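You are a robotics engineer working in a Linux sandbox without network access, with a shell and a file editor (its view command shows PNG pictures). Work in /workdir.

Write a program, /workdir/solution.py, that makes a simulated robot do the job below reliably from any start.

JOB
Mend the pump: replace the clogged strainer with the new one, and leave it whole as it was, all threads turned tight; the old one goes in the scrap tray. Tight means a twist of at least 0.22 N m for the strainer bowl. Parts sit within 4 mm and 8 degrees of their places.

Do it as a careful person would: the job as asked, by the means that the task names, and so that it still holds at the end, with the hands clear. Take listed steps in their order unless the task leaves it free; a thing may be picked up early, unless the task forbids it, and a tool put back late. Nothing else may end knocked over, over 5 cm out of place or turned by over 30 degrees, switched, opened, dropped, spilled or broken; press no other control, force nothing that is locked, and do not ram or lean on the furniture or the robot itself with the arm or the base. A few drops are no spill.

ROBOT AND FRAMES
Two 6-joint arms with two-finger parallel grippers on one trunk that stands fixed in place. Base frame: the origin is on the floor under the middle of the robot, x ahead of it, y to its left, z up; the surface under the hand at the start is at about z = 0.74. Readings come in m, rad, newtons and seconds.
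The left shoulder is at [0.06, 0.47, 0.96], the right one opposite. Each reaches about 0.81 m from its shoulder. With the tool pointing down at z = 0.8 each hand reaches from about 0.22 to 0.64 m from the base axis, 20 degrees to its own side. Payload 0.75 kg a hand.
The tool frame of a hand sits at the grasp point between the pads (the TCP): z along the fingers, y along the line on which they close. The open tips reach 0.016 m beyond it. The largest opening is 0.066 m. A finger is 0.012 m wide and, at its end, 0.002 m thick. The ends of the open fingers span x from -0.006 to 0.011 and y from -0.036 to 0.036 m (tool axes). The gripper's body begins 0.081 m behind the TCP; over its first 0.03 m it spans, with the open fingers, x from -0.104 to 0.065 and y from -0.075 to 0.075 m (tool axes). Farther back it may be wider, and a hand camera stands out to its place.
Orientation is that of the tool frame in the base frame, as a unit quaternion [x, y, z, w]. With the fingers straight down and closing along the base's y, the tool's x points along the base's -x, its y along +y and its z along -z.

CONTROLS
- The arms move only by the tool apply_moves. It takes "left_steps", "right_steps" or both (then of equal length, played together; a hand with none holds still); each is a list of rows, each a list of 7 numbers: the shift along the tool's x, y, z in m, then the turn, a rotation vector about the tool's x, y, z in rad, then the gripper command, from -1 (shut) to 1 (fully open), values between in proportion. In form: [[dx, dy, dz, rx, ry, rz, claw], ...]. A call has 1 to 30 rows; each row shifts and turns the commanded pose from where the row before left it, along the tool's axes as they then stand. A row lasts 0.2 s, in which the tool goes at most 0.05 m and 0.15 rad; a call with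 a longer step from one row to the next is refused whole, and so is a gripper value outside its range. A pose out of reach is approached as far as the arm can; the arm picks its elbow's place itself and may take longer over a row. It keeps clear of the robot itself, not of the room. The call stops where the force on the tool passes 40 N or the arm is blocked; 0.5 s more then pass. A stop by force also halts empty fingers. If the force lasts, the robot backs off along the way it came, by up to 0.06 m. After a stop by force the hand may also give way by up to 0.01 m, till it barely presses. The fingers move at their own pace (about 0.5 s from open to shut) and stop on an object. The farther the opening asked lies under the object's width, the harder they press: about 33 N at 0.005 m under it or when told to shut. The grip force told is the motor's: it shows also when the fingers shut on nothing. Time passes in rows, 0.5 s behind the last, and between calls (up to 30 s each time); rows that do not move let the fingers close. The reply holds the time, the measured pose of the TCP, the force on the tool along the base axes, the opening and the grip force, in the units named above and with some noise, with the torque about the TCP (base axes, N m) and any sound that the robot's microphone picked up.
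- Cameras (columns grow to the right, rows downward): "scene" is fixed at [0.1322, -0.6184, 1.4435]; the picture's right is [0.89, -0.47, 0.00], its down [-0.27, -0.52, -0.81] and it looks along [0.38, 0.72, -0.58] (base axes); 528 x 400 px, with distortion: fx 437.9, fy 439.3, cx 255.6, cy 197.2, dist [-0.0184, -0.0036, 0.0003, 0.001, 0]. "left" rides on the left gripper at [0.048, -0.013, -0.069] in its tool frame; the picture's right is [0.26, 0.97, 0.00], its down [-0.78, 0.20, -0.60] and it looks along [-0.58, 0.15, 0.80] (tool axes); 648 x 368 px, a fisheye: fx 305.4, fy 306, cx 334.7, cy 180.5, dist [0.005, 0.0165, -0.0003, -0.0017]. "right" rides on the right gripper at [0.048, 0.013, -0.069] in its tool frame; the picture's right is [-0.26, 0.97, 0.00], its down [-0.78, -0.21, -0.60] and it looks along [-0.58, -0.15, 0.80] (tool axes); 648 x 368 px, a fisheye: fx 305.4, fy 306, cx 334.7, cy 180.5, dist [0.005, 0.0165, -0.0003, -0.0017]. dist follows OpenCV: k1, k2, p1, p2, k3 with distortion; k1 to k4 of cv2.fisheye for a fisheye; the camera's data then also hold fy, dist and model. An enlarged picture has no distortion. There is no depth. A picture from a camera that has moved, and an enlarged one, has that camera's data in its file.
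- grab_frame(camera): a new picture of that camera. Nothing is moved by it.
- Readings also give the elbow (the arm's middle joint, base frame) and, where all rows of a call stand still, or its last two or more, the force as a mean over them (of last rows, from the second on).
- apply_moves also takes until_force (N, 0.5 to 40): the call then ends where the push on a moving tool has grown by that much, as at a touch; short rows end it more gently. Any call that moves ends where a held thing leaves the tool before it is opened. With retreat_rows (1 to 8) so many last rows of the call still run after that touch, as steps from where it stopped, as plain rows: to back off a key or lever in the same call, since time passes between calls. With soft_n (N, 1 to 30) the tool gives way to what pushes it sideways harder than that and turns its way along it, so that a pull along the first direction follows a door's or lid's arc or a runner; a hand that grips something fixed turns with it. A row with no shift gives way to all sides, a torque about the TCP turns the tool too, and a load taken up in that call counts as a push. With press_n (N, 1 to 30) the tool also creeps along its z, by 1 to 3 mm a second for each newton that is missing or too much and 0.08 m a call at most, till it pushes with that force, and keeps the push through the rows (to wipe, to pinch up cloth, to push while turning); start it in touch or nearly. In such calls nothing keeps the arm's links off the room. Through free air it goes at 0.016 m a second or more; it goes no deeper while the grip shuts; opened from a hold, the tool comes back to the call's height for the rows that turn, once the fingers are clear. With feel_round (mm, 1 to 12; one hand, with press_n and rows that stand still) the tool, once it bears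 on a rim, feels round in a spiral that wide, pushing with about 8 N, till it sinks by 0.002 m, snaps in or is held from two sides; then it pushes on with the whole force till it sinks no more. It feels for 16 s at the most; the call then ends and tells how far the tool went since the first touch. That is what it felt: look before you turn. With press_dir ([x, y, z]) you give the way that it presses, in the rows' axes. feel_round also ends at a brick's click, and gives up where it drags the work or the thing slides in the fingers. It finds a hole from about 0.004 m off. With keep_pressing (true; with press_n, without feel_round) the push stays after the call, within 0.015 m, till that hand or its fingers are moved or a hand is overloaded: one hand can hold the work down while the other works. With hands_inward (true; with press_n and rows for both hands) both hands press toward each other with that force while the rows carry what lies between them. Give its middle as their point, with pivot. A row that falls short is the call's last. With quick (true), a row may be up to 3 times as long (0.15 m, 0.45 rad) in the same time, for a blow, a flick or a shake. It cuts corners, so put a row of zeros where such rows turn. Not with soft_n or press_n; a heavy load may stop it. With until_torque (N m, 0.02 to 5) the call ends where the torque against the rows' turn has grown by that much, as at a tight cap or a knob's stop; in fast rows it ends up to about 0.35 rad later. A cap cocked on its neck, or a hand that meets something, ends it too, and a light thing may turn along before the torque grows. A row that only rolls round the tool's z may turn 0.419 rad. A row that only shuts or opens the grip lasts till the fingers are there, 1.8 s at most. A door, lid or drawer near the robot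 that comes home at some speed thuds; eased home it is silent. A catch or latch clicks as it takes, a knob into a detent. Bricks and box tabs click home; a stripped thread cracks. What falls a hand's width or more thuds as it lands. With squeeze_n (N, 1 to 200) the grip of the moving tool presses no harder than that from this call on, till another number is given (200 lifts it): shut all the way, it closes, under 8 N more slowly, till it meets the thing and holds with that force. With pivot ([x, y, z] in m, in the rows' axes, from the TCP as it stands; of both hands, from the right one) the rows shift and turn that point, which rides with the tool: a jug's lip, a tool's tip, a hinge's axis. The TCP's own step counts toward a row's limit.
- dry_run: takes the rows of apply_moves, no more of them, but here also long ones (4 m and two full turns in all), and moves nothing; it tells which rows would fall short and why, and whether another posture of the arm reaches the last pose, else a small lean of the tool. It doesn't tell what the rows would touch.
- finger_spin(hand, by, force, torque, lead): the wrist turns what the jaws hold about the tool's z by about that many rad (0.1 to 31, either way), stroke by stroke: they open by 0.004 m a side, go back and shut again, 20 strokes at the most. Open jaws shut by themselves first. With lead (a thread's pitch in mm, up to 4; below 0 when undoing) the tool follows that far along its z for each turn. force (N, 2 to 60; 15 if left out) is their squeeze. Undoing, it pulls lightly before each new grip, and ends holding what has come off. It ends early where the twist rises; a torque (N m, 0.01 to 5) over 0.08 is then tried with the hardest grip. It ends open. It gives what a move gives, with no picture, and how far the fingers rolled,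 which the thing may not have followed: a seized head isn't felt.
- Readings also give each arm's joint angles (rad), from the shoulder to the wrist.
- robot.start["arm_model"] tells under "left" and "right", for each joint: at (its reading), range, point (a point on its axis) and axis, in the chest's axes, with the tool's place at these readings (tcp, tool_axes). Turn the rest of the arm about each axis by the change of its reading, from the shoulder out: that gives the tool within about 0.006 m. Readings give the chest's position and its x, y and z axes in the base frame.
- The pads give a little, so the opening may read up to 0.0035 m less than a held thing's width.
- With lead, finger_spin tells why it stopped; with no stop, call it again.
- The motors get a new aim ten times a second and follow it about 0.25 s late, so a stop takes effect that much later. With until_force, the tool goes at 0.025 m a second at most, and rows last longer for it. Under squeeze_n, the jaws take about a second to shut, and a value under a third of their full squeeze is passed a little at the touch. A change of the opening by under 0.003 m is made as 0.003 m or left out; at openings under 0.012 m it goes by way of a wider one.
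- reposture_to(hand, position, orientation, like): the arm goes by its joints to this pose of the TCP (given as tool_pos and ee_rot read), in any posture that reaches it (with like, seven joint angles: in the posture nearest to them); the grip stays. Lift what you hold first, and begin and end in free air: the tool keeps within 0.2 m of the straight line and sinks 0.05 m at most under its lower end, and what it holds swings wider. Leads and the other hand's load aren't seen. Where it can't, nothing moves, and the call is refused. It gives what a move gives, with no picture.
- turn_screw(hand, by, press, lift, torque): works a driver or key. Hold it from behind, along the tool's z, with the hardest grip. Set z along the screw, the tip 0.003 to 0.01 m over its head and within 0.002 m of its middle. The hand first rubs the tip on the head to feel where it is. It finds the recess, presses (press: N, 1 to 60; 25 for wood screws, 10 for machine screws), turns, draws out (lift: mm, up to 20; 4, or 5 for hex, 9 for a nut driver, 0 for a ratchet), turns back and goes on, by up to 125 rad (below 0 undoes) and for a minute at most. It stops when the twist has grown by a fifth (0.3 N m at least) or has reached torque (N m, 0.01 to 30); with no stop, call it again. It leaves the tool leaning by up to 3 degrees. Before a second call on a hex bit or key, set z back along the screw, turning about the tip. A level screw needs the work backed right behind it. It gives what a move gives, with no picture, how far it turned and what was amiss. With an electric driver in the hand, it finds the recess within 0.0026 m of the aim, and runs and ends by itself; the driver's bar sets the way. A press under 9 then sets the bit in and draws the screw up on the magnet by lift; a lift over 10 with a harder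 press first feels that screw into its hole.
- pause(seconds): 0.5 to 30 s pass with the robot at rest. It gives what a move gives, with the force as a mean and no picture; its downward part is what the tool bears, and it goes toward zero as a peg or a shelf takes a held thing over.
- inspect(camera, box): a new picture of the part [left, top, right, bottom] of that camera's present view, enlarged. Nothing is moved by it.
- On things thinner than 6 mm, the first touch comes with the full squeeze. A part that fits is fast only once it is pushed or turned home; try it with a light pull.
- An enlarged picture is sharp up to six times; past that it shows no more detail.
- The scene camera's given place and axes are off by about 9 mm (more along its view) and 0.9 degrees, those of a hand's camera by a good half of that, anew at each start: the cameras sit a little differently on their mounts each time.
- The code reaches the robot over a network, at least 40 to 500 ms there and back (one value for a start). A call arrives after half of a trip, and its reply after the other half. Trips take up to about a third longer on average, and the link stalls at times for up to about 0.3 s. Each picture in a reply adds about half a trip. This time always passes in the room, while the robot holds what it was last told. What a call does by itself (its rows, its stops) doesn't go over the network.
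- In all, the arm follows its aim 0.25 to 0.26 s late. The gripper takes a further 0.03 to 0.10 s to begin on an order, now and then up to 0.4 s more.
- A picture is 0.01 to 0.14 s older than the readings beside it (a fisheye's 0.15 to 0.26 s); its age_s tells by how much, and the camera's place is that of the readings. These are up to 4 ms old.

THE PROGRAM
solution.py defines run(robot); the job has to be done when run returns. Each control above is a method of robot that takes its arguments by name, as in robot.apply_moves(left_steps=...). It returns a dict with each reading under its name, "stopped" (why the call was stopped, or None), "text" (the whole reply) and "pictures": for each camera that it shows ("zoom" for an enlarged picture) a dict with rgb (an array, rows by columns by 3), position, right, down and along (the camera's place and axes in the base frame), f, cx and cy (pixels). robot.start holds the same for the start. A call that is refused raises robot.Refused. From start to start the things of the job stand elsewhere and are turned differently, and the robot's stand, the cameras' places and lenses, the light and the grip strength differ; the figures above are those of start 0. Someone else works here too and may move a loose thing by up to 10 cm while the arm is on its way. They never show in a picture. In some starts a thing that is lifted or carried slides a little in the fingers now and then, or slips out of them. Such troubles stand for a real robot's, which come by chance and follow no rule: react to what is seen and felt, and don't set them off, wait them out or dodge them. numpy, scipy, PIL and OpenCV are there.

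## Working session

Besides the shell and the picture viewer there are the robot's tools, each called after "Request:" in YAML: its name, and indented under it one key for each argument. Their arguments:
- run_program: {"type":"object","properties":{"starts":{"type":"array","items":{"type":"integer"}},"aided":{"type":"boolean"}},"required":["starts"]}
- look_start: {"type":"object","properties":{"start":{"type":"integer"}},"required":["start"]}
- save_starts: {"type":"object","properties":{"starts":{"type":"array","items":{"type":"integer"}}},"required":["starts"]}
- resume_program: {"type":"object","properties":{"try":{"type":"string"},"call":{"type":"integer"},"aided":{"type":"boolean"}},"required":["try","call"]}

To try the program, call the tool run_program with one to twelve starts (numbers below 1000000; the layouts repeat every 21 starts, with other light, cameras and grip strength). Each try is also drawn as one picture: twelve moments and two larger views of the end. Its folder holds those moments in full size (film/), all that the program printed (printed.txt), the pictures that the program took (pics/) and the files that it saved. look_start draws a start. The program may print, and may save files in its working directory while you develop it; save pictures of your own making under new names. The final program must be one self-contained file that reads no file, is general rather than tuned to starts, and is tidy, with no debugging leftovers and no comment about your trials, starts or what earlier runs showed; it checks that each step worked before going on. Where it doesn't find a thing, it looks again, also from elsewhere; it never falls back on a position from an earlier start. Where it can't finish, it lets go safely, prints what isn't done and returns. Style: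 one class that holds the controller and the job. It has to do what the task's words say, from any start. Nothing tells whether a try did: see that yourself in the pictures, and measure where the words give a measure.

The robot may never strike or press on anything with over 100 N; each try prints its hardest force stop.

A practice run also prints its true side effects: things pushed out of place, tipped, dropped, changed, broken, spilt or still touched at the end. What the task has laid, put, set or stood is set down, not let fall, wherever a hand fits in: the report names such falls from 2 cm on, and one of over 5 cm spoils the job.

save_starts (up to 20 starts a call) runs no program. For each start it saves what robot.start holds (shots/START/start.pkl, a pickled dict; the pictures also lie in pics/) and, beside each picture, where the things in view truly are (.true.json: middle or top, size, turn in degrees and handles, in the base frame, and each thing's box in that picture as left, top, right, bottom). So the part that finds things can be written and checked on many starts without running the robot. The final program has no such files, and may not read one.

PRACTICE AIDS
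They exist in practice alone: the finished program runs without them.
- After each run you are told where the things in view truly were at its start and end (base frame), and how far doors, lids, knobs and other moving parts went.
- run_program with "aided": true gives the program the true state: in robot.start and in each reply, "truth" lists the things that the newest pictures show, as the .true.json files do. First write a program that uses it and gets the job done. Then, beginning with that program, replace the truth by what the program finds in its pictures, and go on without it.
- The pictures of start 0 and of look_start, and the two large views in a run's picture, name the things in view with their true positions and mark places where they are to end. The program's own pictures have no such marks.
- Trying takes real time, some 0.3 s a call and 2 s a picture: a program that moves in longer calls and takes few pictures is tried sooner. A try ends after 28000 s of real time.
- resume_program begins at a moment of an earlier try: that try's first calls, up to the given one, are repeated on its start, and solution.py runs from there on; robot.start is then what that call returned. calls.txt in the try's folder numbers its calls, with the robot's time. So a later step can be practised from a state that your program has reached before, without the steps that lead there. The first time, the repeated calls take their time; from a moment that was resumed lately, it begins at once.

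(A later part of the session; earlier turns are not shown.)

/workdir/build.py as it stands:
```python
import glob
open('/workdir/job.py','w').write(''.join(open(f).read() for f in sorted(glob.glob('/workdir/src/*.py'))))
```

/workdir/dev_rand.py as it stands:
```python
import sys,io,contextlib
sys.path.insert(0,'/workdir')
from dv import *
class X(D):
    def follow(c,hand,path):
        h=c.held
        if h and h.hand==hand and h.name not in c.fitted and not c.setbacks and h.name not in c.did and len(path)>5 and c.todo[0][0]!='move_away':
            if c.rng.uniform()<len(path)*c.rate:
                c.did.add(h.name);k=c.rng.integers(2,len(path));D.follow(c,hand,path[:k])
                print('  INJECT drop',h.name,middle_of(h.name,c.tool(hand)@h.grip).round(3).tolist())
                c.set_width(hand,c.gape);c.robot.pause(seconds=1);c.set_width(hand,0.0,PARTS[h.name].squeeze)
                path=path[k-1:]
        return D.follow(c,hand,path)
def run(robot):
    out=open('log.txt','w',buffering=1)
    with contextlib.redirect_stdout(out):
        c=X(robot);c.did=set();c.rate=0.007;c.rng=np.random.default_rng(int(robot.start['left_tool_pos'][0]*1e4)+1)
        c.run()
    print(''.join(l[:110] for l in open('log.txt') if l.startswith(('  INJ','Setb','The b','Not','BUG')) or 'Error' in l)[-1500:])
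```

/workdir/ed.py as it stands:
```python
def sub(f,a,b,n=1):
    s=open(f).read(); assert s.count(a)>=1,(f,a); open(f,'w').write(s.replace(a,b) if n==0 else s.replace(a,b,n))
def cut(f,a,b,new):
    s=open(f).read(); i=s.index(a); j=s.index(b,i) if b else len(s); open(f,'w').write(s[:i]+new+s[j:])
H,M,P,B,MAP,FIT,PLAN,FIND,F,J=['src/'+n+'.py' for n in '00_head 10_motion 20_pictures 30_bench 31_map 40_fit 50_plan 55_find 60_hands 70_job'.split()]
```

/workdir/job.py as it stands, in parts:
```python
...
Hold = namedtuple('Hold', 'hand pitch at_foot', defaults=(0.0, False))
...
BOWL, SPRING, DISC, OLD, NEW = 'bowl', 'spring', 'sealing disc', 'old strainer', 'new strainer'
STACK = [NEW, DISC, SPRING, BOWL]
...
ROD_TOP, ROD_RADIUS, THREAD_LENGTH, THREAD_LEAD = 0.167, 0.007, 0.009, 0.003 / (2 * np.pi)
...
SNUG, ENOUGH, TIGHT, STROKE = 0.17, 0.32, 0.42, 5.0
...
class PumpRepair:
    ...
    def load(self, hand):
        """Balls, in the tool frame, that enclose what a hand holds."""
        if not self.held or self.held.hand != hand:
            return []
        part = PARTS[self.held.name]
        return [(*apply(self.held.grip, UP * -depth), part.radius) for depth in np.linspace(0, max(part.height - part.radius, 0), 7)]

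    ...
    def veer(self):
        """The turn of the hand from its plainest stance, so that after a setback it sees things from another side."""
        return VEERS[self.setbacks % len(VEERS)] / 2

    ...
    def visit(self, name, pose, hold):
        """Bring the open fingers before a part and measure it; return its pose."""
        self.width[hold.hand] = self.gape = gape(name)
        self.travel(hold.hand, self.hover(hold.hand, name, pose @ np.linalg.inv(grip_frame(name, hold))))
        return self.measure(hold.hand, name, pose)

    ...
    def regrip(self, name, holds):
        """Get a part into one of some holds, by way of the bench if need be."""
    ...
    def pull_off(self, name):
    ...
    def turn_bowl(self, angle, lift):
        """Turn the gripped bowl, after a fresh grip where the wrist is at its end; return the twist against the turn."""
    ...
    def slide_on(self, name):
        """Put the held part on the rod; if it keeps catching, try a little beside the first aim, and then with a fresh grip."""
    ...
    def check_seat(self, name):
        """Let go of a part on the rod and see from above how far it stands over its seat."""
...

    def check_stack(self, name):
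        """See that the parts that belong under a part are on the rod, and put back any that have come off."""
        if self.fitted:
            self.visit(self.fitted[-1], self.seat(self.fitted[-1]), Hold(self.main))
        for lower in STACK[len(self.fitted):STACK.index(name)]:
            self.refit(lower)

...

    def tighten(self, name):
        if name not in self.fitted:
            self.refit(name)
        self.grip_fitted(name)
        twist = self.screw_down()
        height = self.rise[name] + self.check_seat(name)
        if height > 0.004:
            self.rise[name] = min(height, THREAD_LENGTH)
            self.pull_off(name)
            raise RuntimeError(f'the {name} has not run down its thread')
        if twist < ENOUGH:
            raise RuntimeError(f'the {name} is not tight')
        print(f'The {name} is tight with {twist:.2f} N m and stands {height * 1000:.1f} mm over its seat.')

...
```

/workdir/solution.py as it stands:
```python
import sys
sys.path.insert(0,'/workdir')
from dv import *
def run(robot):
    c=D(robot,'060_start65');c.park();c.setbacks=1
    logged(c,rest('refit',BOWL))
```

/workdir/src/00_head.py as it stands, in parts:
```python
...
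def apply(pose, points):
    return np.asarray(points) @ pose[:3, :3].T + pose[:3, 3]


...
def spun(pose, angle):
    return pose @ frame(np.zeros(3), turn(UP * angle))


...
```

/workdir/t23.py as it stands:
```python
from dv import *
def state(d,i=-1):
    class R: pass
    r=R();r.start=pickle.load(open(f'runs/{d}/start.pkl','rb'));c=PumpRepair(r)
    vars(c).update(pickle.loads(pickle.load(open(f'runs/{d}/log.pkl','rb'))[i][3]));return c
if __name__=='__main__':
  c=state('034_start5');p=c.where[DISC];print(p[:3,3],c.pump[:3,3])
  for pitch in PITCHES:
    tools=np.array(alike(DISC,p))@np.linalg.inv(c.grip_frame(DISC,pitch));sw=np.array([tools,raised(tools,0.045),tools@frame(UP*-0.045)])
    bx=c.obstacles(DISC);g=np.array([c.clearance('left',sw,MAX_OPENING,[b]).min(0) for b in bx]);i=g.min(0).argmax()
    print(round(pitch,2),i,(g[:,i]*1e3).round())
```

Request:
resume_program:
  try: "060_start65"
  call: 755
  aided: true

```text
start 65: the program ran to its end; ended at 2609 s after 260 calls; force stops 1, the hardest at 40 N; side effects: none; picture: runs/065_start65/film.png
truly, at the start (base frame, m): new strainer middle [0.315, 0.12, 0.775], turned -172.0 degrees; sealing disc middle [0.47, 0.15, 0.885], turned -90.0 degrees; strainer bowl middle [0.47, 0.15, 0.86], turned -90.0 degrees; clogged strainer middle [0.47, 0.15, 0.844], turned -90.0 degrees; scrap top [0.411, -0.146, 0.744], turned -57.0 degrees; paint feed pump middle [0.547, 0.265, 0.835], turned -90.0 degrees; scrap tray middle [0.411, -0.146, 0.755], turned -57.0 degrees
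truly, at the end (base frame, m): new strainer middle [0.47, 0.15, 0.844], turned 98.0 degrees; strainer bowl middle [0.47, 0.15, 0.86], turned -166.0 degrees; clogged strainer middle [0.407, -0.144, 0.779], turned -65.0 degrees; scrap top [0.411, -0.146, 0.744], turned -57.0 degrees
resume 2017.9 2018.2 slide_on bowl
[755] t=2018 put [0.432, 0.28, 0.869] bench
    fit#0 bowl q=0.98 c=0.97 d=[ 1.7  0.4 -0.3] [0.3 0.2] true[-4.8  0.1 -1.5] tilt 1
    fit#1 bowl q=0.72 c=0.97 d=[ 3.6 -0.2  0.9] [ 0. -0.] true[-4.   0.1 -1. ] tilt 0
Setback: the spring is not where it should be.
  !! call 803 t=2115.4 apply_moves stopped in row 7 (left hand): the force on the tool passed its limit at 40 N (the readings are from after the stop)Setback: the left hand was stopped: stopped in row 7 (left hand): the force on the tool passed its limit at 40 N (the readings are from after the stopThe bowl is tight with 0.43 N m and stands -0.4 mm over its seat.
The pump is mended and the old strainer is in the scrap tray.
```

```bash
cd /workdir && cut -c1-150 runs/065_start65/log.txt | head -44; python3 - <<'E'
from t23 import *
log=pickle.load(open('runs/065_start65/log.pkl','rb'))
i=[k for k,e in enumerate(log) if e[2].startswith('pick spring') and e[0]>2030][0];c=state('065_start65',i) if 0 else None
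s=pickle.loads(log[i][3]);print(log[i][:3],{n:(p[:3,3]*1e3) for n,p in s['where'].items()},apply(np.linalg.inv(s['pump']),s['where'][SPRING][:3,3])*1e3)
E
```

```text
[767] t=2038 recover 
[769] t=2041 refit bowl
    fit#2 spring q=0.32 c=0.35 d=[-5.9  2.8 -0.2] [0. 0.] true[ 42.4 -43.7 148.9] tilt 0
Setback: the spring is not where it should be.
[773] t=2050 recover 
[775] t=2053 locate spring
    top spring [426.29 160.49 915.  ] 0.51 n=2
    top spring [508.29 140.49 931.  ] 0.37 n=2
    top spring [439.29 175.49 819.  ] 0.50 n=2
    top spring [420.29 199.49 764.  ] 0.85 n=2
[781] t=2064 refit bowl
    fit#3 sealing disc q=0.97 c=0.96 d=[-0.   0.2 -0.7] [-0. -0.] true[-1.6 -0.3 -2.5] tilt 180
[784] t=2070 refit spring
    fit#4 sealing disc q=0.97 c=0.96 d=[ 0.1  0.1 -0.5] [-0. -0.] true[-1.6 -0.5 -2.3] tilt 180
[787] t=2073 locate spring left
    top spring [419.29 200.49 764.  ] 0.86 n=1
[790] t=2081 pick spring Hold(hand='left', pitch=0.75, at_foot=False)
    fit#5 spring q=0.59 c=0.64 d=[-2.4 -1.  -1.6] [-0.  0.] true[-6.2 -0.1 -1.6] tilt 0
      move err [ 4.7  -1.78  2.25] F=[-2.8, 1.7, -1.2]
      move err [ 6.11 -3.73  3.63] F=[1.4, -2.7, 0.1]
      move err [ 6.22 -2.92  3.94] F=[1.1, 0.0, -0.6]
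      move err [ 6.76 -2.77  4.9 ] F=[3.1, -1.3, -0.1]
      move err [ 6.5  -4.17  5.34] F=[0.9, 0.6, 1.2]
      move err [ 5.57 -1.9   0.74] F=[2.5, -3.7, -3.4]
[802] t=2113 put [0.352, 0.2, 0.764] bench
  !! call 803 t=2115.4 apply_moves stopped in row 7 (left hand): the force on the tool passed its limit at 40 N (the readings are from after the stop)
Setback: the left hand was stopped: stopped in row 7 (left hand): the force on the tool passed its limit at 40 N (the readings are from after the stop
[804] t=2116 recover 
[805] t=2118 put [0.416, 0.376, 0.764] bench
    fit#6 spring q=0.65 c=0.69 d=[ 4.4 -0.1 -1.8] [-0.7 -0. ] true[-5.2  0.  -2.7] tilt 1
    fit#7 spring q=0.43 c=0.23 d=[ 2.4 -1.1  6.1] [-0.7  0. ] true[-6.8  1.6 -6.8] tilt 1
    fit#8 spring q=0.39 c=0.24 d=[1.5 1.3 6.9] [1. 0.] true[ -4.9   3.3 -18. ] tilt 1
    fit#9 spring q=0.51 c=0.43 d=[4.9 0.1 5.6] [-1.1  0. ] true[-4.5 -1.3 -3.4] tilt 1
    fit#10 spring q=0.57 c=0.47 d=[2.7 0.2 6.1] [ 2.5 -0. ] true[-5.9  2.9 -1.4] tilt 1
    fit#11 spring q=0.78 c=0.83 d=[-2.5 -0.3  0.1] [-0. -0.] true[-6.1  2.2 -1.8] tilt 0
[820] t=2159 refit bowl
    fit#12 sealing disc q=0.99 c=0.96 d=[ 0.1  0.2 -0.4] [-0. -0.] true[-1.5 -0.4 -2.3] tilt 180
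[826] t=2184 refit spring
    fit#13 sealing disc q=0.98 c=0.96 d=[ 0.1  0.2 -0.6] [-0. -0.] true[-1.5 -0.4 -2.5] tilt 180
[829] t=2188 locate spring left
    top spring [415.92 377.23 764.  ] 0.81 n=1
[833] t=2199 pick spring Hold(hand='left', pitch=0.3, at_foot=False)
    fit#14 spring q=0.85 c=0.61 d=[ 0.  -0.8 -0.1] [-0.  0.] true[-5.7  1.7 -0.1] tilt 0
[843] t=2223 put [0.384, 0.376, 0.764] bench
(2080.8, 790, "pick spring Hold(hand='left', pitch=0.75, at_foot=False)") {'old strainer': array([ 405.61, -144.22,  814.47]), 'bowl': array([434.99, 278.06, 868.04]), 'spring': array([419.29, 200.49, 764.  ])} [-49.57  49.44  25.86]
```

```bash
cd /workdir && cat > e3.py <<'E'
from ed import *
cut(J,"    def check_stack(self","    def tighten(self",'''    def sits(self, name):
        """Whether a fresh look shows the topmost part on the rod in its seat."""
        seat = spun(self.seat(name), self.veer())
        return np.linalg.norm((self.visit(name, seat, Hold(self.main)) - seat)[:3, 3]) + self.rise[name] < 0.007

    def refit(self, name):
        """Build the stack up to a part; after a setback, see first that what is on the rod is still right."""
        for top in self.fitted[-1:]:
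            if top == name or self.setbacks and not self.held and not self.sits(top):
                self.pull_off(top)
        for missing in STACK[len(self.fitted):STACK.index(name) + 1]:
            self.install(missing)

    def install(self, name):
        self.regrip(name, [Hold(self.main)])
        self.rise[name], self.wound = THREAD_LENGTH * (name == BOWL), 0.0
        self.slide_on(name)
        self.fitted.append(name)
        if name == BOWL:
            for _ in range(3):
                self.turn_bowl(-STROKE / 8, -0.002)
        if abs(self.check_seat(name)) > 0.005:
            raise RuntimeError(f'the {name} does not sit right')

''')
sub(J,"""        for top in self.fitted[-1:]:
            if top == name or self.setbacks and not self.held and not self.sits(top):
                self.pull_off(top)
""","""        top = self.fitted[-1] if self.fitted else None
        if top == name or top and self.setbacks and not self.held and not self.sits(top):
            self.pull_off(top)
""")
E
python3 e3.py && python3 build.py && sed -i 's/\*1e4)+1)/*1e4)+2)/' dev_rand.py && cp dev_rand.py solution.py
```

```text
(no output)
```

Request:
run_program:
  starts: [68,69,71,72,73,74,75,76,77,78]
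  aided: true

```text
start 68: the program ran to its end; ended at 1198 s after 507 calls; force stops 0; side effects: none; picture: runs/066_start68/film.png
truly, at the start (base frame, m): new strainer middle [0.422, 0.062, 0.775], turned -151.0 degrees; sealing disc middle [0.42, 0.2, 0.885], turned -90.0 degrees; strainer bowl middle [0.42, 0.2, 0.86], turned -90.0 degrees; clogged strainer middle [0.42, 0.2, 0.844], turned -90.0 degrees; scrap top [0.397, -0.146, 0.744], turned -100.0 degrees; scrap tray middle [0.397, -0.146, 0.755], turned -100.0 degrees; paint feed pump middle [0.497, 0.315, 0.835], turned -90.0 degrees
truly, at the end (base frame, m): new strainer middle [0.419, 0.199, 0.844], turned -138.0 degrees; sealing disc middle [0.42, 0.2, 0.885], turned -99.0 degrees; strainer bowl middle [0.42, 0.2, 0.86], turned -76.0 degrees; clogged strainer middle [0.396, -0.144, 0.779], turned -131.0 degrees; scrap top [0.397, -0.146, 0.744], turned -100.0 degrees; paint feed pump middle [0.497, 0.315, 0.835], turned -90.0 degrees
  INJECT drop bowl [0.41, 0.203, 0.972]
Setback: the bowl slipped out of the fingers.
  INJECT drop spring [0.412, 0.2, 0.948]
Setback: the spring slipped out of the fingers.
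  INJECT drop sealing disc [0.412, 0.2, 0.945]
Setback: the sealing disc slipped out of the fingers.
The bowl is tight with 0.44 N m and stands -0.2 mm over its seat.

start 69: the program ran to its end; ended at 2308 s after 753 calls; force stops 0; side effects: none; picture: runs/066_start69/film.png
truly, at the start (base frame, m): new strainer middle [0.487, -0.075, 0.775], turned -166.0 degrees; sealing disc middle [0.37, 0.15, 0.885], turned -90.0 degrees; strainer bowl middle [0.37, 0.15, 0.86], turned -90.0 degrees; clogged strainer middle [0.37, 0.15, 0.844], turned -90.0 degrees; scrap top [0.451, -0.207, 0.744], turned -71.0 degrees; paint feed pump middle [0.447, 0.265, 0.835], turned -90.0 degrees; scrap tray middle [0.451, -0.207, 0.755], turned -71.0 degrees
truly, at the end (base frame, m): new strainer middle [0.371, 0.15, 0.844], turned -130.0 degrees; sealing disc middle [0.371, 0.151, 0.885], turned -27.0 degrees; spring middle [0.37, 0.151, 0.903], turned -101.0 degrees; strainer bowl middle [0.231, 0.015, 0.766], turned 0.0 degrees; clogged strainer middle [0.445, -0.199, 0.779], turned -138.0 degrees; scrap top [0.451, -0.207, 0.744], turned -71.0 degrees; paint feed pump middle [0.447, 0.265, 0.835], turned -90.0 degrees
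  INJECT drop spring [0.356, 0.334, 0.923]
Setback: the spring slipped out of the fingers.
  INJECT drop old strainer [0.372, 0.151, 0.888]
Setback: the old strainer slipped out of the fingers.
  INJECT drop sealing disc [0.368, 0.488, 0.824]
Setback: the sealing disc slipped out of the fingers.
  INJECT drop bowl [0.322, 0.241, 0.916]
Setback: the bowl slipped out of the fingers.
Setback: the bowl slipped out of the fingers.
Setback: neither hand can reach the bowl.
Setback: neither hand can reach the bowl.
Setback: neither hand can reach the bowl.
Setback: neither hand can reach the bowl.
Setback: neither hand can reach the bowl.
Setback: neither hand can reach the bowl.
Setback: neither hand can reach the bowl.
Not done: refit (bowl), tighten (bowl), check scrap (old strainer).

start 71: the program ran to its end; ended at 1385 s after 513 calls; force stops 0; side effects: none; picture: runs/066_start71/film.png
truly, at the start (base frame, m): new strainer middle [0.456, 0.084, 0.775], turned 35.0 degrees; sealing disc middle [0.509, 0.156, 0.885], turned -45.0 degrees; strainer bowl middle [0.509, 0.156, 0.86], turned -45.0 degrees; clogged strainer middle [0.509, 0.156, 0.844], turned -45.0 degrees; scrap top [0.637, -0.122, 0.744], turned -12.0 degrees; paint feed pump middle [0.482, 0.291, 0.835], turned -45.0 degrees
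truly, at the end (base frame, m): new strainer middle [0.509, 0.156, 0.844], turned 77.0 degrees; sealing disc middle [0.509, 0.156, 0.885], turned -140.0 degrees; strainer bowl middle [0.509, 0.156, 0.86], turned 19.0 degrees; clogged strainer middle [0.61, -0.137, 0.779], turned -70.0 degrees; scrap top [0.637, -0.122, 0.744], turned -12.0 degrees; paint feed pump middle [0.482, 0.291, 0.835], turned -45.0 degrees
  INJECT drop bowl [0.399, 0.2, 0.804]
  INJECT drop sealing disc [0.336, 0.175, 0.921]
Setback: the sealing disc slipped out of the fingers.
Setback: the spring is not where it should be.
The bowl is tight with 0.43 N m and stands 0.6 mm over its seat.

start 72: the program ran to its end; ended at 2524 s after 924 calls; force stops 0; side effects: none; picture: runs/066_start72/film.png
truly, at the start (base frame, m): new strainer middle [0.36, -0.03, 0.775], turned -42.0 degrees; sealing disc middle [0.42, 0.2, 0.885], turned -90.0 degrees; strainer bowl middle [0.42, 0.2, 0.86], turned -90.0 degrees; clogged strainer middle [0.42, 0.2, 0.844], turned -90.0 degrees; scrap top [0.426, -0.199, 0.744], turned -87.0 degrees; scrap tray middle [0.426, -0.199, 0.755], turned -87.0 degrees; paint feed pump middle [0.497, 0.315, 0.835], turned -90.0 degrees
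truly, at the end (base frame, m): new strainer middle [0.42, 0.199, 0.844], turned -21.0 degrees; spring middle [0.406, 0.423, 0.752], turned 62.0 degrees; strainer bowl middle [0.311, 0.179, 0.804], turned -44.0 degrees; clogged strainer middle [0.429, -0.206, 0.779], turned 106.0 degrees; scrap top [0.427, -0.202, 0.744], turned -88.0 degrees; paint feed pump middle [0.497, 0.315, 0.835], turned -90.0 degrees
Setback: the fingers are working off the bowl.
  INJECT drop spring [0.388, 0.427, 0.917]
Setback: the spring slipped out of the fingers.
  INJECT drop sealing disc [0.414, 0.201, 0.888]
  INJECT drop old strainer [0.384, -0.077, 0.901]
Setback: the old strainer slipped out of the fingers.
Setback: the old strainer slipped out of the fingers.
Setback: the old strainer is not where it should be.
  INJECT drop new strainer [0.366, -0.029, 0.786]
Setback: the bowl is too near the spring.
Setback: neither hand can reach the spring.
Setback: neither hand can reach the spring.
Setback: neither hand can reach the spring.
Setback: neither hand can reach the spring.
Setback: neither hand can reach the spring.
Setback: neither hand can reach the spring.
Setback: neither hand can reach the spring.
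Setback: neither hand can reach the spring.
Setback: neither hand can reach the spring.
Not done: refit (spring), refit (bowl), tighten (bowl), check scrap (old strainer).

start 73: the program ran to its end; ended at 1481 s after 536 calls; force stops 0; side effects: none; picture: runs/066_start73/film.png
truly, at the start (base frame, m): new strainer middle [0.278, 0.182, 0.775], turned -89.0 degrees; sealing disc middle [0.368, 0.226, 0.885], turned -45.0 degrees; strainer bowl middle [0.368, 0.226, 0.86], turned -45.0 degrees; clogged strainer middle [0.368, 0.226, 0.844], turned -45.0 degrees; scrap top [0.485, 0.003, 0.744], turned -40.0 degrees; paint feed pump middle [0.341, 0.362, 0.835], turned -45.0 degrees
truly, at the end (base frame, m): new strainer middle [0.368, 0.227, 0.844], turned -7.0 degrees; sealing disc middle [0.368, 0.226, 0.885], turned -49.0 degrees; strainer bowl middle [0.368, 0.226, 0.86], turned 21.0 degrees; clogged strainer middle [0.478, 0.016, 0.779], turned 41.0 degrees; scrap top [0.485, 0.003, 0.744], turned -40.0 degrees; paint feed pump middle [0.341, 0.362, 0.835], turned -45.0 degrees
  INJECT drop old strainer [0.295, 0.114, 0.804]
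Setback: the old strainer slipped out of the fingers.
The bowl is tight with 0.69 N m and stands -0.1 mm over its seat.

start 74: the program ran to its end; ended at 2054 s after 655 calls; force stops 0; side effects: none; picture: runs/066_start74/film.png
truly, at the start (base frame, m): new strainer middle [0.432, -0.154, 0.775], turned 164.0 degrees; sealing disc middle [0.37, -0.05, 0.885], turned -90.0 degrees; strainer bowl middle [0.37, -0.05, 0.86], turned -90.0 degrees; clogged strainer middle [0.37, -0.05, 0.844], turned -90.0 degrees; scrap top [0.327, -0.365, 0.744], turned -111.0 degrees; paint feed pump middle [0.447, 0.065, 0.835], turned -90.0 degrees; scrap tray middle [0.327, -0.365, 0.755], turned -111.0 degrees; pump leaflet middle [0.628, -0.325, 0.873], turned -92.0 degrees
truly, at the end (base frame, m): new strainer middle [0.37, -0.049, 0.844], turned -170.0 degrees; sealing disc middle [0.332, 0.151, 0.746], turned -144.0 degrees; spring middle [0.444, -0.455, 0.752], turned -121.0 degrees; strainer bowl middle [0.224, -0.023, 0.766], turned 162.0 degrees; clogged strainer middle [0.331, -0.367, 0.779], turned -122.0 degrees; scrap top [0.327, -0.365, 0.744], turned -111.0 degrees; scrap tray middle [0.327, -0.365, 0.755], turned -111.0 degrees
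  INJECT drop bowl [0.344, -0.073, 0.997]
Setback: the bowl slipped out of the fingers.
  INJECT drop spring [0.301, -0.195, 0.84]
Setback: the spring slipped out of the fingers.
  INJECT drop sealing disc [0.321, -0.109, 0.931]
Setback: the sealing disc slipped out of the fingers.
  INJECT drop new strainer [0.43, -0.164, 0.822]
Setback: the new strainer slipped out of the fingers.
Setback: the spring is too near the sealing disc.
Setback: the sealing disc could not be passed on.
Setback: the bowl is too near the sealing disc.
Setback: the sealing disc is too near the bowl.
Setback: neither hand can reach the bowl.
Setback: neither hand can reach the bowl.
Setback: neither hand can reach the bowl.
Setback: neither hand can reach the bowl.
Setback: neither hand can reach the bowl.
Setback: neither hand can reach the bowl.
Setback: neither hand can reach the bowl.
Setback: neither hand can reach the bowl.
Setback: neither hand can reach the bowl.
Not done: move away (bowl), refit (sealing disc), refit (spring), refit (bowl), tighten (bowl), check scrap (o

start 75: the program ran to its end; ended at 1636 s after 682 calls; force stops 0; side effects: none; picture: runs/066_start75/film.png
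truly, at the start (base frame, m): new strainer middle [0.436, 0.014, 0.775], turned 100.0 degrees; sealing disc middle [0.47, 0.15, 0.885], turned -90.0 degrees; strainer bowl middle [0.47, 0.15, 0.86], turned -90.0 degrees; clogged strainer middle [0.47, 0.15, 0.844], turned -90.0 degrees; scrap top [0.423, -0.226, 0.744], turned -103.0 degrees; paint feed pump middle [0.547, 0.265, 0.835], turned -90.0 degrees; scrap tray middle [0.423, -0.226, 0.755], turned -103.0 degrees
truly, at the end (base frame, m): new strainer middle [0.47, 0.149, 0.844], turned 95.0 degrees; sealing disc middle [0.47, 0.15, 0.885], turned -143.0 degrees; strainer bowl middle [0.47, 0.15, 0.86], turned -56.0 degrees; clogged strainer middle [0.418, -0.233, 0.779], turned -140.0 degrees; scrap top [0.423, -0.226, 0.744], turned -103.0 degrees
  INJECT drop bowl [0.469, 0.153, 0.96]
Setback: the bowl slipped out of the fingers.
  INJECT drop spring [0.434, 0.392, 0.834]
Setback: the spring slipped out of the fingers.
  INJECT drop sealing disc [0.471, 0.151, 0.898]
Setback: the sealing disc slipped out of the fingers.
Setback: the sealing disc is not where it should be.
Setback: the bowl is too near the spring.
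The bowl is tight with 0.43 N m and stands 0.8 mm over its seat.

start 76: the program ran to its end; ended at 1275 s after 510 calls; force stops 0; side effects: none; picture: runs/066_start76/film.png
truly, at the start (base frame, m): new strainer middle [0.51, 0.038, 0.775], turned -177.0 degrees; sealing disc middle [0.42, 0.3, 0.885], turned -90.0 degrees; strainer bowl middle [0.42, 0.3, 0.86], turned -90.0 degrees; clogged strainer middle [0.42, 0.3, 0.844], turned -90.0 degrees; scrap top [0.349, -0.077, 0.744], turned -60.0 degrees; scrap tray middle [0.349, -0.077, 0.755], turned -60.0 degrees; paint feed pump middle [0.497, 0.415, 0.835], turned -90.0 degrees
truly, at the end (base frame, m): new strainer middle [0.42, 0.299, 0.844], turned -161.0 degrees; sealing disc middle [0.42, 0.299, 0.885], turned 58.0 degrees; spring middle [0.421, 0.3, 0.903], turned 0.0 degrees; strainer bowl middle [0.42, 0.3, 0.86], turned -26.0 degrees; clogged strainer middle [0.329, -0.049, 0.779], turned -128.0 degrees; scrap top [0.349, -0.077, 0.744], turned -60.0 degrees; paint feed pump middle [0.497, 0.415, 0.835], turned -90.0 degrees
  INJECT drop spring [0.418, 0.302, 0.915]
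  INJECT drop sealing disc [0.336, 0.232, 0.763]
Setback: the sealing disc slipped out of the fingers.
  INJECT drop old strainer [0.42, 0.301, 0.883]
Setback: the old strainer slipped out of the fingers.
The bowl is tight with 0.75 N m and stands -0.1 mm over its seat.

start 77: the program ran to its end; ended at 5081 s after 1219 calls; force stops 0; side effects: fp bowl on the floor; picture: runs/066_start77/film.png
truly, at the start (base frame, m): new strainer middle [0.347, 0.026, 0.775], turned 44.0 degrees; sealing disc middle [0.47, 0.15, 0.885], turned -90.0 degrees; strainer bowl middle [0.47, 0.15, 0.86], turned -90.0 degrees; clogged strainer middle [0.47, 0.15, 0.844], turned -90.0 degrees; scrap top [0.492, -0.194, 0.744], turned -67.0 degrees; scrap tray middle [0.492, -0.194, 0.755], turned -67.0 degrees; paint feed pump middle [0.547, 0.265, 0.835], turned -90.0 degrees
truly, at the end (base frame, m): new strainer middle [0.471, 0.15, 0.844], turned 68.0 degrees; sealing disc middle [0.471, 0.15, 0.885], turned -82.0 degrees; strainer bowl middle [0.254, 3.373, 0.026], turned -92.0 degrees; clogged strainer middle [0.496, -0.2, 0.779], turned -157.0 degrees; scrap top [0.492, -0.194, 0.744], turned -67.0 degrees
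  INJECT drop bowl [0.446, 0.28, 0.822]
Setback: the bowl slipped out of the fingers.
Setback: the bowl is not to be seen.
Setback: the bowl is not to be seen.
Setback: the bowl is not to be seen.
Setback: the bowl is not to be seen.
Setback: the bowl is not to be seen.
Setback: the bowl is not to be seen.
Setback: the bowl is not to be seen.
Setback: the bowl is not to be seen.
Not done: refit (bowl), tighten (bowl), check scrap (old strainer).

start 78: the program ran to its end; ended at 1581 s after 682 calls; force stops 0; side effects: none; picture: runs/066_start78/film.png
truly, at the start (base frame, m): new strainer middle [0.573, -0.126, 0.775], turned -29.0 degrees; sealing disc middle [0.47, 0.15, 0.885], turned -90.0 degrees; strainer bowl middle [0.47, 0.15, 0.86], turned -90.0 degrees; clogged strainer middle [0.47, 0.15, 0.844], turned -90.0 degrees; scrap top [0.378, -0.168, 0.744], turned -55.0 degrees; scrap tray middle [0.378, -0.168, 0.755], turned -55.0 degrees
truly, at the end (base frame, m): new strainer middle [0.469, 0.15, 0.844], turned -23.0 degrees; sealing disc middle [0.47, 0.15, 0.885], turned -162.0 degrees; strainer bowl middle [0.47, 0.15, 0.86], turned -33.0 degrees; clogged strainer middle [0.385, -0.176, 0.779], turned -128.0 degrees; scrap top [0.378, -0.168, 0.744], turned -55.0 degrees
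  INJECT drop old strainer [0.382, -0.055, 0.867]
Setback: the old strainer slipped out of the fingers.
  INJECT drop new strainer [0.4, 0.058, 0.805]
Setback: the new strainer slipped out of the fingers.
Setback: the sealing disc is not where it should be.
Setback: the sealing disc is not where it should be.
  INJECT drop spring [0.466, 0.163, 0.943]
Setback: the spring slipped out of the fingers.
Setback: the bowl did not go home on the rod.
The bowl is tight with 0.42 N m and stands -0.3 mm over its seat.
```

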